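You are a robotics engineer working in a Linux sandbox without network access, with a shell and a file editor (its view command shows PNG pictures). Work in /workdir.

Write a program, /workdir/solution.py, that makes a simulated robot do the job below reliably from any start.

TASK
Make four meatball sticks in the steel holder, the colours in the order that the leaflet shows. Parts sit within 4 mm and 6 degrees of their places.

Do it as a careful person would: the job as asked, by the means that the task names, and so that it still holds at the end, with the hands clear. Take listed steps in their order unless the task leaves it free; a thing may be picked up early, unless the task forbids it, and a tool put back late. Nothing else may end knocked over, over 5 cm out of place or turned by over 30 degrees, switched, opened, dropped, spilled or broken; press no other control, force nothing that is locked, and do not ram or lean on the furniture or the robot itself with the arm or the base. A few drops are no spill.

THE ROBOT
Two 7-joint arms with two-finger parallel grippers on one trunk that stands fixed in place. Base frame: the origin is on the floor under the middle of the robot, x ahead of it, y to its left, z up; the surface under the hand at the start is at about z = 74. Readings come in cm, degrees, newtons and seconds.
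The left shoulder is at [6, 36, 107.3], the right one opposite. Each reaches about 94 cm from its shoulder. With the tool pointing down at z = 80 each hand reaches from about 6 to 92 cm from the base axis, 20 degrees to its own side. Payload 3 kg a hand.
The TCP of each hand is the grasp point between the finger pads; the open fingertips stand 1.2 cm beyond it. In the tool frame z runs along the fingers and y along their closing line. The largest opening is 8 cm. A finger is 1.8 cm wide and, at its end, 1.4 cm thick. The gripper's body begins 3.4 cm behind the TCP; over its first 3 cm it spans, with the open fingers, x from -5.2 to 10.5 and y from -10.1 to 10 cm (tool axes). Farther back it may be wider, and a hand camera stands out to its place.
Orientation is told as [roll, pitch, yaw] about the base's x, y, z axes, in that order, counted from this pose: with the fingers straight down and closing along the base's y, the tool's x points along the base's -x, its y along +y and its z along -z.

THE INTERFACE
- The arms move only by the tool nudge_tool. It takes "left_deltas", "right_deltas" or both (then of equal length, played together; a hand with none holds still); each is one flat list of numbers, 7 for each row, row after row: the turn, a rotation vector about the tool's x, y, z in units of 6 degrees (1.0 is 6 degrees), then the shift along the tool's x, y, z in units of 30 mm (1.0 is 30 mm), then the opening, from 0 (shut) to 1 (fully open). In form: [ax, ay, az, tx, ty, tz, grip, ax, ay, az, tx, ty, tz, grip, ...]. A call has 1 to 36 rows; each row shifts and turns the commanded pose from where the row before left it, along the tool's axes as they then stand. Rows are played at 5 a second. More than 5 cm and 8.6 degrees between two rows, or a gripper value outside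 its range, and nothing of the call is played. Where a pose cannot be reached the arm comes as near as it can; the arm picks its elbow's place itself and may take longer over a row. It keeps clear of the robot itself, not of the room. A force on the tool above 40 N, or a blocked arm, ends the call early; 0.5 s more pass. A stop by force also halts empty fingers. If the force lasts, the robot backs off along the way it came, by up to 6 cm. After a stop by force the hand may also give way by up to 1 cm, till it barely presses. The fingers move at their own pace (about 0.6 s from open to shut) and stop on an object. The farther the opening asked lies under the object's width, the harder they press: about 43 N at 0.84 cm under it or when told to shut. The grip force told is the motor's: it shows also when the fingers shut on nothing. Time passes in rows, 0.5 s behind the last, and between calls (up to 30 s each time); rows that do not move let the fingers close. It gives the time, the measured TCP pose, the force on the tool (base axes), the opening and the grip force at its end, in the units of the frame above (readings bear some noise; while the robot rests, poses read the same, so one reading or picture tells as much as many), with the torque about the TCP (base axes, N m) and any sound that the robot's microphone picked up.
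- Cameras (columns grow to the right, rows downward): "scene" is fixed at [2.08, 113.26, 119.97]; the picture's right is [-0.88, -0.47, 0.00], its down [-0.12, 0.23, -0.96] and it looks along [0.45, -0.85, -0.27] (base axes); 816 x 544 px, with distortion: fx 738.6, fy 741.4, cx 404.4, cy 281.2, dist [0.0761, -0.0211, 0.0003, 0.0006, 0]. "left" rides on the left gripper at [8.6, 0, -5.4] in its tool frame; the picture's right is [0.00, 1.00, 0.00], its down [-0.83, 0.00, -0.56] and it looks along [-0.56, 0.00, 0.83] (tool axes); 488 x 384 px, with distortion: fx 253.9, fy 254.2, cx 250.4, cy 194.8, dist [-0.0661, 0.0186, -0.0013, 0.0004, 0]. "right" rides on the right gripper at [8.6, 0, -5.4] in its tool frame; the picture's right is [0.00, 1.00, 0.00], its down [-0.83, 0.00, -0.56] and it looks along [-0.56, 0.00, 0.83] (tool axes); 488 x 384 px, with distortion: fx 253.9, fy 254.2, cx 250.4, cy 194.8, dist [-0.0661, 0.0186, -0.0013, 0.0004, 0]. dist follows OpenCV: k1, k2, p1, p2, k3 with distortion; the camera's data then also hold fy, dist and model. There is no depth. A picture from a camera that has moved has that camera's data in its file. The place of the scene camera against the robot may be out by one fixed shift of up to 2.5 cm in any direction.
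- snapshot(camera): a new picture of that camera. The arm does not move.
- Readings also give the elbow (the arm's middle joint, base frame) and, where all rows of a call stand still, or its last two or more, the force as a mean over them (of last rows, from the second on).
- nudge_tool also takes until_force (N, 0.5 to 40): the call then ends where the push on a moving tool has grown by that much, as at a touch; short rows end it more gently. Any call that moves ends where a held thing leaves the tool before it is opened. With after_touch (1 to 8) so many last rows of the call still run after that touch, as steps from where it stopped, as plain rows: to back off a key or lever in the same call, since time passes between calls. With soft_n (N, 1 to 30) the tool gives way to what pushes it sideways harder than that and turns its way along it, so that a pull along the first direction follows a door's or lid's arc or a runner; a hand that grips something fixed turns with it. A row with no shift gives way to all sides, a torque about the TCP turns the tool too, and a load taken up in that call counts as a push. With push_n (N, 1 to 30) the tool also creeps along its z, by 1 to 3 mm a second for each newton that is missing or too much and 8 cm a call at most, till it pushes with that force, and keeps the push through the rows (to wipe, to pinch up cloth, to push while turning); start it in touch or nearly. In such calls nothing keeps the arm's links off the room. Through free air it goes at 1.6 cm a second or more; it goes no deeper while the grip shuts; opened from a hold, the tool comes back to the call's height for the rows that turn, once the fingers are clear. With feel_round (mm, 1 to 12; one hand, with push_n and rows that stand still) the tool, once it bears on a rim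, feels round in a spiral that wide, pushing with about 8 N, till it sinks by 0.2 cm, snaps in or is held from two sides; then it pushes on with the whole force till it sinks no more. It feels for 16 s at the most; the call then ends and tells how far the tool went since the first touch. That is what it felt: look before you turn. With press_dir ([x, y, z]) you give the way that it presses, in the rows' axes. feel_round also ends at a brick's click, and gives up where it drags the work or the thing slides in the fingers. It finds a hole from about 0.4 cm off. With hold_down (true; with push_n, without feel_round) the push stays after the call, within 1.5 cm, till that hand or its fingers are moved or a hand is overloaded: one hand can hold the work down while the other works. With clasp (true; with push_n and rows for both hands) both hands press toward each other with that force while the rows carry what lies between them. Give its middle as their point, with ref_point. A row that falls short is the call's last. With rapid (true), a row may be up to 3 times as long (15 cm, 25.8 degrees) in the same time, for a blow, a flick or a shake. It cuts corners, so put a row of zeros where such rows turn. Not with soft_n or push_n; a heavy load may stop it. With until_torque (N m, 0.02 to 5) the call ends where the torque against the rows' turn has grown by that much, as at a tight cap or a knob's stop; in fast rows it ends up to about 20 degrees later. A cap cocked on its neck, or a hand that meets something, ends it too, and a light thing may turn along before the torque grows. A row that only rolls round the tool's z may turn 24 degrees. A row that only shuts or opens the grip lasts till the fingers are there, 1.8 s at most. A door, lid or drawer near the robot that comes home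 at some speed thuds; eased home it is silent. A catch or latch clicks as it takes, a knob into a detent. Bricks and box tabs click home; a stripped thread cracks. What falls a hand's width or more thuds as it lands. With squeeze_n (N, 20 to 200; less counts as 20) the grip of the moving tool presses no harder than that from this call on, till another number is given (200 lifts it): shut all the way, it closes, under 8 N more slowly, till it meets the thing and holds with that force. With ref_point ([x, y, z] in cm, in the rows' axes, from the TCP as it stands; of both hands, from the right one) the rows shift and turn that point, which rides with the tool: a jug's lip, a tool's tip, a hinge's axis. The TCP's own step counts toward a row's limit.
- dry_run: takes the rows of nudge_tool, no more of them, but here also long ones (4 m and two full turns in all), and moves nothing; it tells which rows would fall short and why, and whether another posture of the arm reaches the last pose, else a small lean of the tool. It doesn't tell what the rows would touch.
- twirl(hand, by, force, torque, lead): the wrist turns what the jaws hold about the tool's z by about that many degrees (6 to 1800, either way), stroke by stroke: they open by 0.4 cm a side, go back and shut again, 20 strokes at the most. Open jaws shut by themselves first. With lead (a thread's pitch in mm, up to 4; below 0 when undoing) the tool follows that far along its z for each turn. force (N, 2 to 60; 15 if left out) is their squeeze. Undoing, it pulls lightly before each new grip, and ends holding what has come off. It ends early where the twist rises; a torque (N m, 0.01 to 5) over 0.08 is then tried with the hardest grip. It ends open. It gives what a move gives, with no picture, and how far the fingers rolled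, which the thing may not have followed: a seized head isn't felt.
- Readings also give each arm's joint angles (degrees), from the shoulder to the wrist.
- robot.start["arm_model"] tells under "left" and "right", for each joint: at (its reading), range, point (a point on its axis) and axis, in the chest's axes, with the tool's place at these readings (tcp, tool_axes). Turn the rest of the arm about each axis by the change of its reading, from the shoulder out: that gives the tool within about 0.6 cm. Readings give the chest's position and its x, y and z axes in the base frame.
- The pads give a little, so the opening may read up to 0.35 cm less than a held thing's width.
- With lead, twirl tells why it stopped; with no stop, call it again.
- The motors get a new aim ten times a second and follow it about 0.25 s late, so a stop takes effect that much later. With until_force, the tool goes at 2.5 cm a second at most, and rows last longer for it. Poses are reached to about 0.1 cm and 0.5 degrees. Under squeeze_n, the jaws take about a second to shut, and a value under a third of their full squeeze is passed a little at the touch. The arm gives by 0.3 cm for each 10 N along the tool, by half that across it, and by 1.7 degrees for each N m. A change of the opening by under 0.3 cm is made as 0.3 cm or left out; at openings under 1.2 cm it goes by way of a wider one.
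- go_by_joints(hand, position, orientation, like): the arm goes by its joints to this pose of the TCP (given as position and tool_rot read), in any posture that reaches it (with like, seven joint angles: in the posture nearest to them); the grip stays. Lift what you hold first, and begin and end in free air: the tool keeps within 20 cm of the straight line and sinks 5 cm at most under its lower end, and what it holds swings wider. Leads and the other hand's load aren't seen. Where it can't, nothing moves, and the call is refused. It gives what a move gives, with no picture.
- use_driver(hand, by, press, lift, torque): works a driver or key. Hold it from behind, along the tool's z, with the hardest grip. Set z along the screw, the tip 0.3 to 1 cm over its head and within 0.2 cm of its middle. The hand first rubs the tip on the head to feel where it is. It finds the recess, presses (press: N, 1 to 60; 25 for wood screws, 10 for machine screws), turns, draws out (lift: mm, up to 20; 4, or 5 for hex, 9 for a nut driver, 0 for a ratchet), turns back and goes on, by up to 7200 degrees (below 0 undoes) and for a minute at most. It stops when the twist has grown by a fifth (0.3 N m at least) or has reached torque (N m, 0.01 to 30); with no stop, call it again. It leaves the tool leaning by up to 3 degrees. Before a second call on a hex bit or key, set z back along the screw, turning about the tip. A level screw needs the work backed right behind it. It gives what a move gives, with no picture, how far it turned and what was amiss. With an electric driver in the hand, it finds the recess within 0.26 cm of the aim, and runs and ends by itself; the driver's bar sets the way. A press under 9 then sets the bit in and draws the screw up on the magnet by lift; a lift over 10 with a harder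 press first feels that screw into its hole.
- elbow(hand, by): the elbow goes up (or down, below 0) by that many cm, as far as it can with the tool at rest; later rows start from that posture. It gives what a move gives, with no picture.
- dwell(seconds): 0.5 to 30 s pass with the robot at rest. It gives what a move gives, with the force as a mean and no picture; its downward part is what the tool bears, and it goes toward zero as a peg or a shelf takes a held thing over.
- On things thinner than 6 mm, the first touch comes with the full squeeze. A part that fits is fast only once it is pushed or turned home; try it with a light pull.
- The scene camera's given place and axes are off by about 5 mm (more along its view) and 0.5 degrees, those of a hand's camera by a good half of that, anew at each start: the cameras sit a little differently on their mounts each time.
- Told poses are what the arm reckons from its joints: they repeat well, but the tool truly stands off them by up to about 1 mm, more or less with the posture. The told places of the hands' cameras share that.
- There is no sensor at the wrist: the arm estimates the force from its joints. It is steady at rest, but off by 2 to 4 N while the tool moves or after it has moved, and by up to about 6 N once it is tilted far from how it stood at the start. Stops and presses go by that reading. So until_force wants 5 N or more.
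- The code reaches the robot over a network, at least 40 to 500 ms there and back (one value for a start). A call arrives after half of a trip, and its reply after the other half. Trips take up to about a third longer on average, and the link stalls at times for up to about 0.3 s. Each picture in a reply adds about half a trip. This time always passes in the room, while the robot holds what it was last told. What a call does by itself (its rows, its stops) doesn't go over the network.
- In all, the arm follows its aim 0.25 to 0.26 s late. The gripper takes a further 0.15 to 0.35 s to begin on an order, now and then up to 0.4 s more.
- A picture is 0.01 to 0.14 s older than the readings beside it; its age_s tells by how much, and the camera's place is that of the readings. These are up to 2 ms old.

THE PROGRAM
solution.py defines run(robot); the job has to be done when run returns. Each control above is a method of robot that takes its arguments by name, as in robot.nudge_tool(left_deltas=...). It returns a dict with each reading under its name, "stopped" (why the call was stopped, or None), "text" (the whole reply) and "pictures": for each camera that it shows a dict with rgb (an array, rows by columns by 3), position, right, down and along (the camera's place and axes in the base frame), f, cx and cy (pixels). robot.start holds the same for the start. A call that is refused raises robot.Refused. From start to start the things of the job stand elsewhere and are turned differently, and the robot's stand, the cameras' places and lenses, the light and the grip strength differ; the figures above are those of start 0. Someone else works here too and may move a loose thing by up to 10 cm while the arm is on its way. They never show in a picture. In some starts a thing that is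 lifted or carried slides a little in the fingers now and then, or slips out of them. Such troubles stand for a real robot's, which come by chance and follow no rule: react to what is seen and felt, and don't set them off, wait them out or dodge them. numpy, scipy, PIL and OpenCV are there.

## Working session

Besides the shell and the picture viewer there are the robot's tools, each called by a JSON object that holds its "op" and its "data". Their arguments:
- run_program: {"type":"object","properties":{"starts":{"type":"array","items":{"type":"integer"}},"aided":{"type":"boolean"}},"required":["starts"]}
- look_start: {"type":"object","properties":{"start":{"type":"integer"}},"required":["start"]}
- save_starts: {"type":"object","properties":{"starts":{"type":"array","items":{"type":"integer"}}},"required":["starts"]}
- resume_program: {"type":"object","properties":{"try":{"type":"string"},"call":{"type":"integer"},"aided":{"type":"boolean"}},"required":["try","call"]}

Start 0 reads:
time: 0.0
left_position: [57.97, 23.91, 101.0]
left_tool_rot: [0.0, 0.0, 0.0]
left_wrist_force: [0.0, 0.0, 0.0]
left_ft_torque: [0.0, 0.0, 0.0]
left_width: 8.0
left_grip_force: 0.0
left_joint angles: [7.4, 1.6, 5.7, 126.1, -0.2, 52.3, 13.3]
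left_elbow: [14.9, 34.0, 138.71]
right_position: [51.15, -22.8, 99.89]
right_tool_rot: [0.0, 0.0, 0.0]
right_wrist_force: [0.0, 0.0, 0.0]
right_ft_torque: [0.0, 0.0, 0.0]
right_width: 8.0
right_grip_force: 0.0
right_joint angles: [10.6, -7.8, 5.6, 139.0, 1.0, 48.7, 15.5]
right_elbow: [9.7, -34.5, 139.68]
chest position: [-0.01, 0.02, 107.3]
chest axes: [[1.0, 0.0004, 0.0], [-0.0004, 1.0, 0.0], [0.0, 0.0, 1.0]]
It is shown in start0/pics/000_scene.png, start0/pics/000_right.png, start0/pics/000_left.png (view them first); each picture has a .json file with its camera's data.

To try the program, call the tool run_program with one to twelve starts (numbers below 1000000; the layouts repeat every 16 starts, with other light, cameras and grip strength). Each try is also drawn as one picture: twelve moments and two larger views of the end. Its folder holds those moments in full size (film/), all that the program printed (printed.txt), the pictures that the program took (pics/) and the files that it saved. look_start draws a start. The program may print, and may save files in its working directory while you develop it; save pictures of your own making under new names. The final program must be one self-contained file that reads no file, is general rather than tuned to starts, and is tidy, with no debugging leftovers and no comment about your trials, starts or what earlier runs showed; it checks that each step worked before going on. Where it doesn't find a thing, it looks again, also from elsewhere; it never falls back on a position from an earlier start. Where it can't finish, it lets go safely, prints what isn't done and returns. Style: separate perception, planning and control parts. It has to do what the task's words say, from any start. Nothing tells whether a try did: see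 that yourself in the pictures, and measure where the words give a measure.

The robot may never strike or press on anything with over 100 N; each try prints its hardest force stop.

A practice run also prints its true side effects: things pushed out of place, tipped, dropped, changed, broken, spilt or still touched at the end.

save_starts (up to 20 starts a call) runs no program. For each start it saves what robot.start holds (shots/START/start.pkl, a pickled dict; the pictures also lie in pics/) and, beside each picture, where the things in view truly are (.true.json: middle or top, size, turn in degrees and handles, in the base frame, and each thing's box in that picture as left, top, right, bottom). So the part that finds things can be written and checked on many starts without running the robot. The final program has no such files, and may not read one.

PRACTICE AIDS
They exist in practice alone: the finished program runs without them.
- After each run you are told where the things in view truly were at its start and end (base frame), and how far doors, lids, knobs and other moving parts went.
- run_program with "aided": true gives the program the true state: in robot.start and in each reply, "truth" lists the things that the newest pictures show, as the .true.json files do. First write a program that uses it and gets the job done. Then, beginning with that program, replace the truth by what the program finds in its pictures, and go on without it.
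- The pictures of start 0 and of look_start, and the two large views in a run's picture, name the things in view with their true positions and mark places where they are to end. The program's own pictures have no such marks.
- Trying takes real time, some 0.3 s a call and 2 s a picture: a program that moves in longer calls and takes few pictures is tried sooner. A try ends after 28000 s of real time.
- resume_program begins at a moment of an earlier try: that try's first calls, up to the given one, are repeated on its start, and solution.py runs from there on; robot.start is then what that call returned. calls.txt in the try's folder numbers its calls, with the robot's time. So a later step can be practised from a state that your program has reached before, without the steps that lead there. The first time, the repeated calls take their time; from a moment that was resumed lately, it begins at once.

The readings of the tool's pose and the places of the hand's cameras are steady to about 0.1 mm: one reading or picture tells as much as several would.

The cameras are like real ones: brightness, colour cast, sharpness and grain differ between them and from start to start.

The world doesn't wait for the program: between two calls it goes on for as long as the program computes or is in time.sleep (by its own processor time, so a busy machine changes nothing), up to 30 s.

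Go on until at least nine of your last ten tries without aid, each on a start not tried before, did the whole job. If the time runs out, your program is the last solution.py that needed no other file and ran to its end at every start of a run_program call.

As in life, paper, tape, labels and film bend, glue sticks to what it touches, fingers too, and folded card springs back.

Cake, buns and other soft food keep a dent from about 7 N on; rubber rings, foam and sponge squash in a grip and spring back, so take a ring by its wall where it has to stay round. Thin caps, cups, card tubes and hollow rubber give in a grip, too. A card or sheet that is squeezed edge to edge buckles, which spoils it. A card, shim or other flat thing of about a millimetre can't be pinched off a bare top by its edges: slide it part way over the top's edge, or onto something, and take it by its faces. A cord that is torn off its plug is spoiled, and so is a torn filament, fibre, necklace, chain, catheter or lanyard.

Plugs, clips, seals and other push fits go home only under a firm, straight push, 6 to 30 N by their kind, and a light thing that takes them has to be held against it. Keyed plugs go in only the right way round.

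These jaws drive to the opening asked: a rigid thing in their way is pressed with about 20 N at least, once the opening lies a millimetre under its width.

```bash
cd /workdir; ls -laR . | head -50; cat start0/pics/*.json; nproc; free -g; python3 -c "import cv2, numpy, scipy; print(cv2.__version__, numpy.__version__, scipy.__version__)"
```

```text
.:
total 16
drwxr-xr-x  4 agent agent 4096 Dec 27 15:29 .
drwxr-xr-x 22 root  root  4096 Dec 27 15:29 ..
drwxr-xr-x  2 agent agent 4096 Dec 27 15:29 pics
drwxr-xr-x  3 agent agent 4096 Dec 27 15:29 start0

./pics:
total 8
drwxr-xr-x 2 agent agent 4096 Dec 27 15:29 .
drwxr-xr-x 4 agent agent 4096 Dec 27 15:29 ..

./start0:
total 12
drwxr-xr-x 3 agent agent 4096 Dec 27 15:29 .
drwxr-xr-x 4 agent agent 4096 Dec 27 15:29 ..
drwxr-xr-x 2 agent agent 4096 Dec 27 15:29 pics

./start0/pics:
total 948
drwxr-xr-x 2 agent agent   4096 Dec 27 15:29 .
drwxr-xr-x 3 agent agent   4096 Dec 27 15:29 ..
-rw-r--r-- 1 agent agent    273 Jan  1  1970 000_left.json
-rw-r--r-- 1 agent agent 220323 Jan  1  1970 000_left.png
-rw-r--r-- 1 agent agent    274 Jan  1  1970 000_right.json
-rw-r--r-- 1 agent agent 208596 Jan  1  1970 000_right.png
-rw-r--r-- 1 agent agent    273 Jan  1  1970 000_scene.json
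-rw-r--r-- 1 agent agent 517051 Jan  1  1970 000_scene.png
{"position": [49.35, 23.88, 106.42], "right": [-0.0004, 1.0, 0.0011], "down": [0.8262, -0.0002, 0.5634], "along": [0.5634, 0.0011, -0.8262], "f": 253.9, "cx": 250.4, "cy": 194.8, "fy": 254.2, "dist": [-0.0661, 0.0186, -0.0013, 0.0004, 0], "model": "radial", "age_s": 0.035}{"position": [42.48, -22.88, 105.37], "right": [-0.0004, 1.0, 0.0011], "down": [0.8262, -0.0003, 0.5635], "along": [0.5635, 0.0012, -0.8262], "f": 253.9, "cx": 250.4, "cy": 194.8, "fy": 254.2, "dist": [-0.0661, 0.0186, -0.0013, 0.0004, 0], "model": "radial", "age_s": 0.024}{"position": [2.08, 113.26, 119.97], "right": [-0.884, -0.4674, 0.0], "down": [-0.1242, 0.2349, -0.964], "along": [0.4506, -0.8523, -0.2657], "f": 738.6, "cx": 404.4, "cy": 281.2, "fy": 741.4, "dist": [0.0761, -0.0211, 0.0003, 0.0006, 0], "model": "radial", "age_s": 0.028}2
               total        used        free      shared  buff/cache   available
Mem:               3           0           3           0           0           3
Swap:              0           0           0
4.12.0 2.3.5 1.16.1
```

View /workdir/start0/pics/000_scene.png

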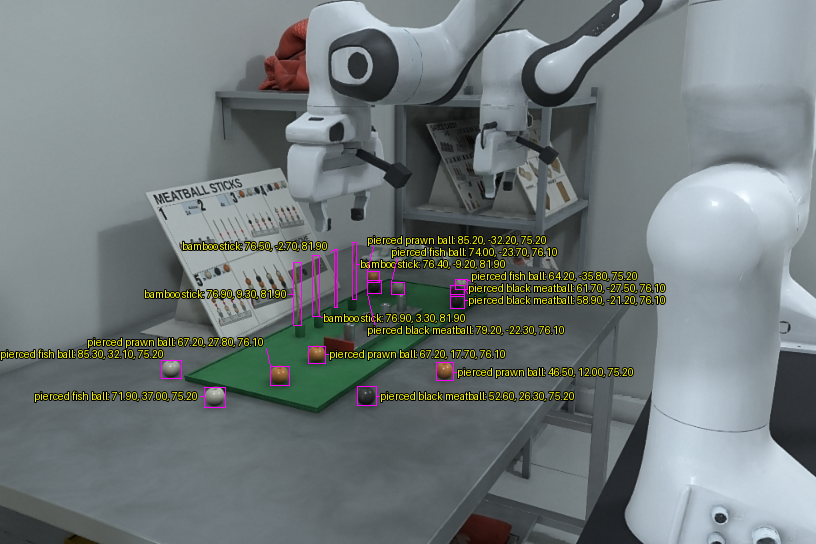

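View /workdir/start0/pics/000_right.png

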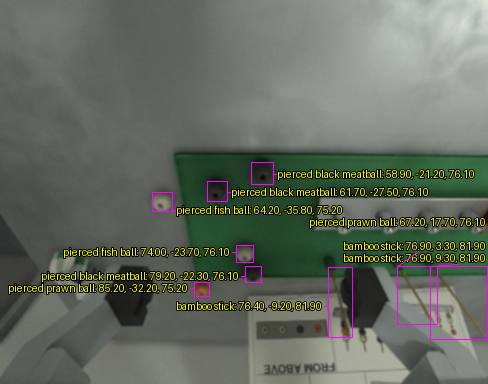

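View /workdir/start0/pics/000_left.png

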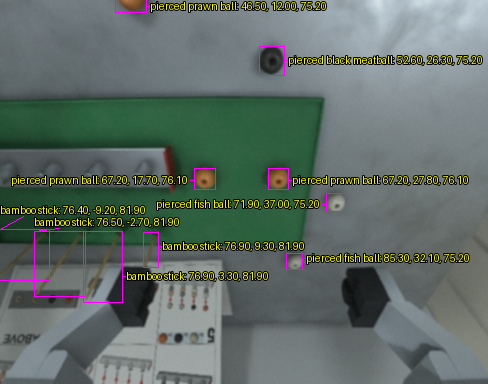

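{"op": "save_starts", "data": {"starts": [0,1,2,3,4,5,6,7,8,9,10,11,12,13,14,15]}}

```text
shots/0: start.pkl, pics/000_scene.true.json, pics/000_right.true.json, pics/000_left.true.json
shots/1: start.pkl, pics/000_scene.true.json, pics/000_right.true.json, pics/000_left.true.json
shots/2: start.pkl, pics/000_scene.true.json, pics/000_right.true.json, pics/000_left.true.json
shots/3: start.pkl, pics/000_scene.true.json, pics/000_right.true.json, pics/000_left.true.json
shots/4: start.pkl, pics/000_scene.true.json, pics/000_right.true.json, pics/000_left.true.json
shots/5: start.pkl, pics/000_scene.true.json, pics/000_right.true.json, pics/000_left.true.json
shots/6: start.pkl, pics/000_scene.true.json, pics/000_right.true.json, pics/000_left.true.json
shots/7: start.pkl, pics/000_scene.true.json, pics/000_right.true.json, pics/000_left.true.json
shots/8: start.pkl, pics/000_scene.true.json, pics/000_right.true.json, pics/000_left.true.json
shots/9: start.pkl, pics/000_scene.true.json, pics/000_right.true.json, pics/000_left.true.json
shots/10: start.pkl, pics/000_scene.true.json, pics/000_right.true.json, pics/000_left.true.json
shots/11: start.pkl, pics/000_scene.true.json, pics/000_right.true.json, pics/000_left.true.json
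shots/12: start.pkl, pics/000_scene.true.json, pics/000_right.true.json, pics/000_left.true.json
shots/13: start.pkl, pics/000_scene.true.json, pics/000_right.true.json, pics/000_left.true.json
shots/14: start.pkl, pics/000_scene.true.json, pics/000_right.true.json, pics/000_left.true.json
shots/15: start.pkl, pics/000_scene.true.json, pics/000_right.true.json, pics/000_left.true.json
```

```bash
cd /workdir; ls -la shots/0 shots/0/pics; cat shots/0/pics/000_scene.true.json; python3 -c "
import pickle
d=pickle.load(open('shots/0/start.pkl','rb'))
for k,v in d.items():
    if k=='pictures':
        for c,p in v.items(): print(c,{a:(b.shape if a=='rgb' else b) for a,b in p.items()})
    else: print(k,repr(v))
"
```

```text
shots/0:
total 2416
drwxr-xr-x  3 agent agent    4096 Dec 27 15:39 .
drwxr-xr-x 18 agent agent    4096 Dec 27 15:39 ..
drwxr-xr-x  2 agent agent    4096 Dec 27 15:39 pics
-rw-r--r--  1 agent agent 2460983 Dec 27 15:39 start.pkl

shots/0/pics:
total 936
drwxr-xr-x 2 agent agent   4096 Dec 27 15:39 .
drwxr-xr-x 3 agent agent   4096 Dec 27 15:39 ..
-rw-r--r-- 1 agent agent    273 Jan  1  1970 000_left.json
-rw-r--r-- 1 agent agent 208924 Jan  1  1970 000_left.png
-rw-r--r-- 1 agent agent   2542 Jan  1  1970 000_left.true.json
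-rw-r--r-- 1 agent agent    274 Jan  1  1970 000_right.json
-rw-r--r-- 1 agent agent 197311 Jan  1  1970 000_right.png
-rw-r--r-- 1 agent agent   2551 Jan  1  1970 000_right.true.json
-rw-r--r-- 1 agent agent    273 Jan  1  1970 000_scene.json
-rw-r--r-- 1 agent agent 511925 Jan  1  1970 000_scene.png
-rw-r--r-- 1 agent agent   2725 Jan  1  1970 000_scene.true.json
{"time_s": 0.0, "things": [{"name": "bamboo stick", "centre": [76.9, 9.3, 81.9], "size": [0.4, 0.4, 14.0], "yaw": -90.0, "tilt": 3, "foot_top_z": [74.9, 88.9], "box": [293, 262, 301, 325]}, {"name": "bamboo stick", "centre": [76.9, 3.3, 81.9], "size": [0.4, 0.4, 14.0], "yaw": -90.0, "tilt": 3, "foot_top_z": [74.9, 88.9], "box": [312, 255, 319, 316]}, {"name": "bamboo stick", "centre": [76.5, -2.7, 81.9], "size": [0.4, 0.4, 14.0], "yaw": -90.0, "tilt": 3, "foot_top_z": [74.9, 88.9], "box": [334, 249, 337, 307]}, {"name": "bamboo stick", "centre": [76.4, -9.2, 81.9], "size": [0.4, 0.4, 14.0], "yaw": -90.0, "tilt": 3, "foot_top_z": [74.9, 88.9], "box": [352, 242, 356, 299]}, {"name": "pierced black meatball", "centre": [61.7, -27.5, 76.1], "size": [2.8, 2.8, 2.4], "yaw": -90.0, "tilt": 0, "foot_top_z": [74.9, 77.3], "box": [450, 285, 464, 296]}, {"name": "pierced fish ball", "centre": [74.0, -23.7, 76.1], "size": [2.8, 2.8, 2.4], "yaw": -54.0, "tilt": 0, "foot_top_z": [74.9, 77.3], "box": [391, 282, 404, 294]}, {"name": "pierced prawn ball", "centre": [67.2, 17.7, 76.1], "size": [2.8, 2.8, 2.4], "yaw": -48.0, "tilt": 0, "foot_top_z": [74.9, 77.3], "box": [308, 346, 325, 363]}, {"name": "pierced black meatball", "centre": [52.6, 26.3, 75.2], "size": [2.8, 2.8, 2.4], "yaw": -97.0, "tilt": 0, "foot_top_z": [74.0, 76.4], "box": [357, 386, 376, 405]}, {"name": "pierced fish ball", "centre": [85.3, 32.1, 75.2], "size":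 [2.8, 2.8, 2.4], "yaw": -165.0, "tilt": 0, "foot_top_z": [74.0, 76.4], "box": [161, 360, 181, 378]}, {"name": "pierced prawn ball", "centre": [67.2, 27.8, 76.1], "size": [2.8, 2.8, 2.4], "yaw": 69.0, "tilt": 0, "foot_top_z": [74.9, 77.3], "box": [270, 366, 289, 385]}, {"name": "pierced black meatball", "centre": [58.9, -21.2, 76.1], "size": [2.8, 2.8, 2.4], "yaw": 116.0, "tilt": 0, "foot_top_z": [74.9, 77.3], "box": [450, 294, 464, 308]}, {"name": "pierced prawn ball", "centre": [85.2, -32.2, 75.2], "size": [2.8, 2.8, 2.4], "yaw": 106.0, "tilt": 0, "foot_top_z": [74.0, 76.4], "box": [367, 271, 379, 282]}, {"name": "pierced prawn ball", "centre": [46.5, 12.0, 75.2], "size": [2.8, 2.8, 2.4], "yaw": 32.0, "tilt": 0, "foot_top_z": [74.0, 76.4], "box": [436, 362, 453, 380]}, {"name": "pierced black meatball", "centre": [79.2, -22.3, 76.1], "size": [2.8, 2.8, 2.4], "yaw": 108.0, "tilt": 0, "foot_top_z": [74.9, 77.3], "box": [367, 280, 381, 293]}, {"name": "pierced fish ball", "centre": [71.9, 37.0, 75.2], "size": [2.8, 2.8, 2.4], "yaw": -72.0, "tilt": 0, "foot_top_z": [74.0, 76.4], "box": [204, 387, 225, 407]}, {"name": "pierced fish ball", "centre": [64.2, -35.8, 75.2], "size": [2.8, 2.8, 2.4], "yaw": 38.0, "tilt": 0, "foot_top_z": [74.0, 76.4], "box": [455, 279, 467, 289]}]}stopped None
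text 'time: 0.0\nleft_position: [57.97, 23.91, 101.0]\nleft_tool_rot: [0.0, 0.0, 0.0]\nleft_wrist_force: [0.0, 0.0, 0.0]\nleft_ft_torque: [0.0, 0.0, 0.0]\nleft_width: 8.0\nleft_grip_force: 0.0\nleft_joint angles: [7.4, 1.6, 5.7, 126.1, -0.2, 52.3, 13.3]\nleft_elbow: [14.9, 34.0, 138.71]\nright_position: [51.15, -22.8, 99.89]\nright_tool_rot: [0.0, 0.0, 0.0]\nright_wrist_force: [0.0, 0.0, 0.0]\nright_ft_torque: [0.0, 0.0, 0.0]\nright_width: 8.0\nright_grip_force: 0.0\nright_joint angles: [10.6, -7.8, 5.6, 139.0, 1.0, 48.7, 15.5]\nright_elbow: [9.7, -34.5, 139.68]\nchest position: [-0.01, 0.02, 107.3]\nchest axes: [[1.0, 0.0004, 0.0], [-0.0004, 1.0, 0.0], [0.0, 0.0, 1.0]]'
time 0.0
left_position [57.97, 23.91, 101.0]
left_tool_rot [0.0, 0.0, 0.0]
left_wrist_force [0.0, 0.0, 0.0]
left_ft_torque [0.0, 0.0, 0.0]
left_width 8.0
left_grip_force 0.0
left_joint angles [7.4, 1.6, 5.7, 126.1, -0.2, 52.3, 13.3]
left_elbow [14.9, 34.0, 138.71]
right_position [51.15, -22.8, 99.89]
right_tool_rot [0.0, 0.0, 0.0]
right_wrist_force [0.0, 0.0, 0.0]
right_ft_torque [0.0, 0.0, 0.0]
right_width 8.0
right_grip_force 0.0
right_joint angles [10.6, -7.8, 5.6, 139.0, 1.0, 48.7, 15.5]
right_elbow [9.7, -34.5, 139.68]
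chest position [-0.01, 0.02, 107.3]
chest axes [[1.0, 0.0004, 0.0], [-0.0004, 1.0, 0.0], [0.0, 0.0, 1.0]]
scene {'position': array([  2.08, 113.26, 119.97]), 'right': array([-0.884 , -0.4674,  0.    ]), 'down': array([-0.1242,  0.2349, -0.964 ]), 'along': array([ 0.4506, -0.8523, -0.2657]), 'f': 738.6, 'cx': 404.4, 'cy': 281.2, 'fy': 741.4, 'dist': array([ 0.0761, -0.0211,  0.0003,  0.0006,  0.    ]), 'model': 'radial', 'age_s': 0.028, 'rgb': (544, 816, 3)}
right {'position': array([ 42.48, -22.88, 105.37]), 'right': array([-4.0e-04,  1.0e+00,  1.1e-03]), 'down': array([ 8.262e-01, -3.000e-04,  5.635e-01]), 'along': array([ 0.5635,  0.0012, -0.8262]), 'f': 253.9, 'cx': 250.4, 'cy': 194.8, 'fy': 254.2, 'dist': array([-0.0661,  0.0186, -0.0013,  0.0004,  0.    ]), 'model': 'radial', 'age_s': 0.024, 'rgb': (384, 488, 3)}
left {'position': array([ 49.35,  23.88, 106.42]), 'right': array([-4.0e-04,  1.0e+00,  1.1e-03]), 'down': array([ 8.262e-01, -2.000e-04,  5.634e-01]), 'along': array([ 0.5634,  0.0011, -0.8262]), 'f': 253.9, 'cx': 250.4, 'cy': 194.8, 'fy': 254.2, 'dist': array([-0.0661,  0.0186, -0.0013,  0.0004,  0.    ]), 'model': 'radial', 'age_s': 0.035, 'rgb': (384, 488, 3)}
arm_model {'left': {'at': [7.43, 1.62, 5.73, 126.07, -0.22, 52.3, 13.31], 'range': [[-164.0, 164.0], [-99.0, 99.0], [-164.0, 164.0], [6.0, 174.0], [-164.0, 164.0], [-33.0, 179.0], [-209.0, 119.0]], 'point': [[6.0, 36.0, 0.0], [6.0, 36.0, 0.0], [6.89, 35.88, 31.59], [14.92, 34.01, 31.35], [49.41, 25.89, 14.41], [49.41, 25.89, 14.41], [57.97, 23.87, 3.71]], 'axis': [[0.0, 0.0, -1.0], [0.1293, 0.9916, 0.0], [-0.0281, 0.0037, -0.9996], [0.2277, 0.9737, -0.0028], [-0.7702, 0.1818, 0.6114], [0.2299, 0.9732, 0.0002], [-0.0003, -0.0001, 1.0]], 'slides': [False, False, False, False, False, False, False], 'tcp':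 [57.98, 23.87, -6.29], 'tool_axes': [[-1.0, -0.0004, -0.0003], [-0.0004, 1.0, 0.0001], [0.0003, 0.0001, -1.0]]}, 'right': {'at': [10.6, -7.78, 5.64, 139.0, 1.04, 48.74, 15.49], 'range': [[-164.0, 164.0], [-99.0, 99.0], [-164.0, 164.0], [6.0, 174.0], [-164.0, 164.0], [-33.0, 179.0], [-209.0, 119.0]], 'point': [[6.0, -36.0, 0.0], [6.0, -36.0, 0.0], [1.8, -36.79, 31.31], [9.64, -34.49, 32.42], [42.66, -25.17, 13.3], [42.66, -25.17, 13.3], [51.14, -22.82, 2.6]], 'axis': [[0.0, 0.0, 1.0], [-0.1839, 0.9829, 0.0], [-0.133, -0.0249, 0.9908], [-0.2788, 0.9603, -0.0133], [0.7244, 0.2012, -0.6594], [-0.2673, 0.9636, 0.0003], [0.0001, 0.0003, -1.0]], 'slides': [False, False, False, False, False, False, False], 'tcp': [51.14, -22.81, -7.4], 'tool_axes': [[-1.0, -0.0003, -0.0001], [-0.0003, 1.0, 0.0003], [0.0001, 0.0003, -1.0]]}}
```

View /workdir/shots/0/pics/000_scene.png

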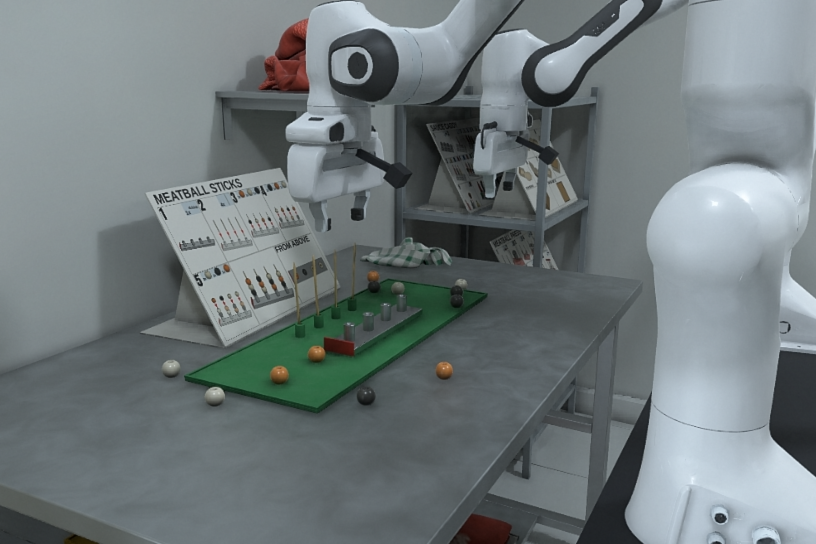

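```bash
cd /workdir; mkdir -p v; python3 -c "
from PIL import Image
for g in range(4):
    W=Image.new('RGB',(1632,1088))
    for i in range(4):
        W.paste(Image.open(f'shots/{g*4+i}/pics/000_scene.png'),((i%2)*816,(i//2)*544))
    W.save(f'v/scenes{g}.png')
im=Image.open('shots/0/pics/000_scene.png').crop((130,150,450,380)).resize((1600,1150),Image.LANCZOS); im.save('v/crop0.png')
"
```

```text
(no output)
```

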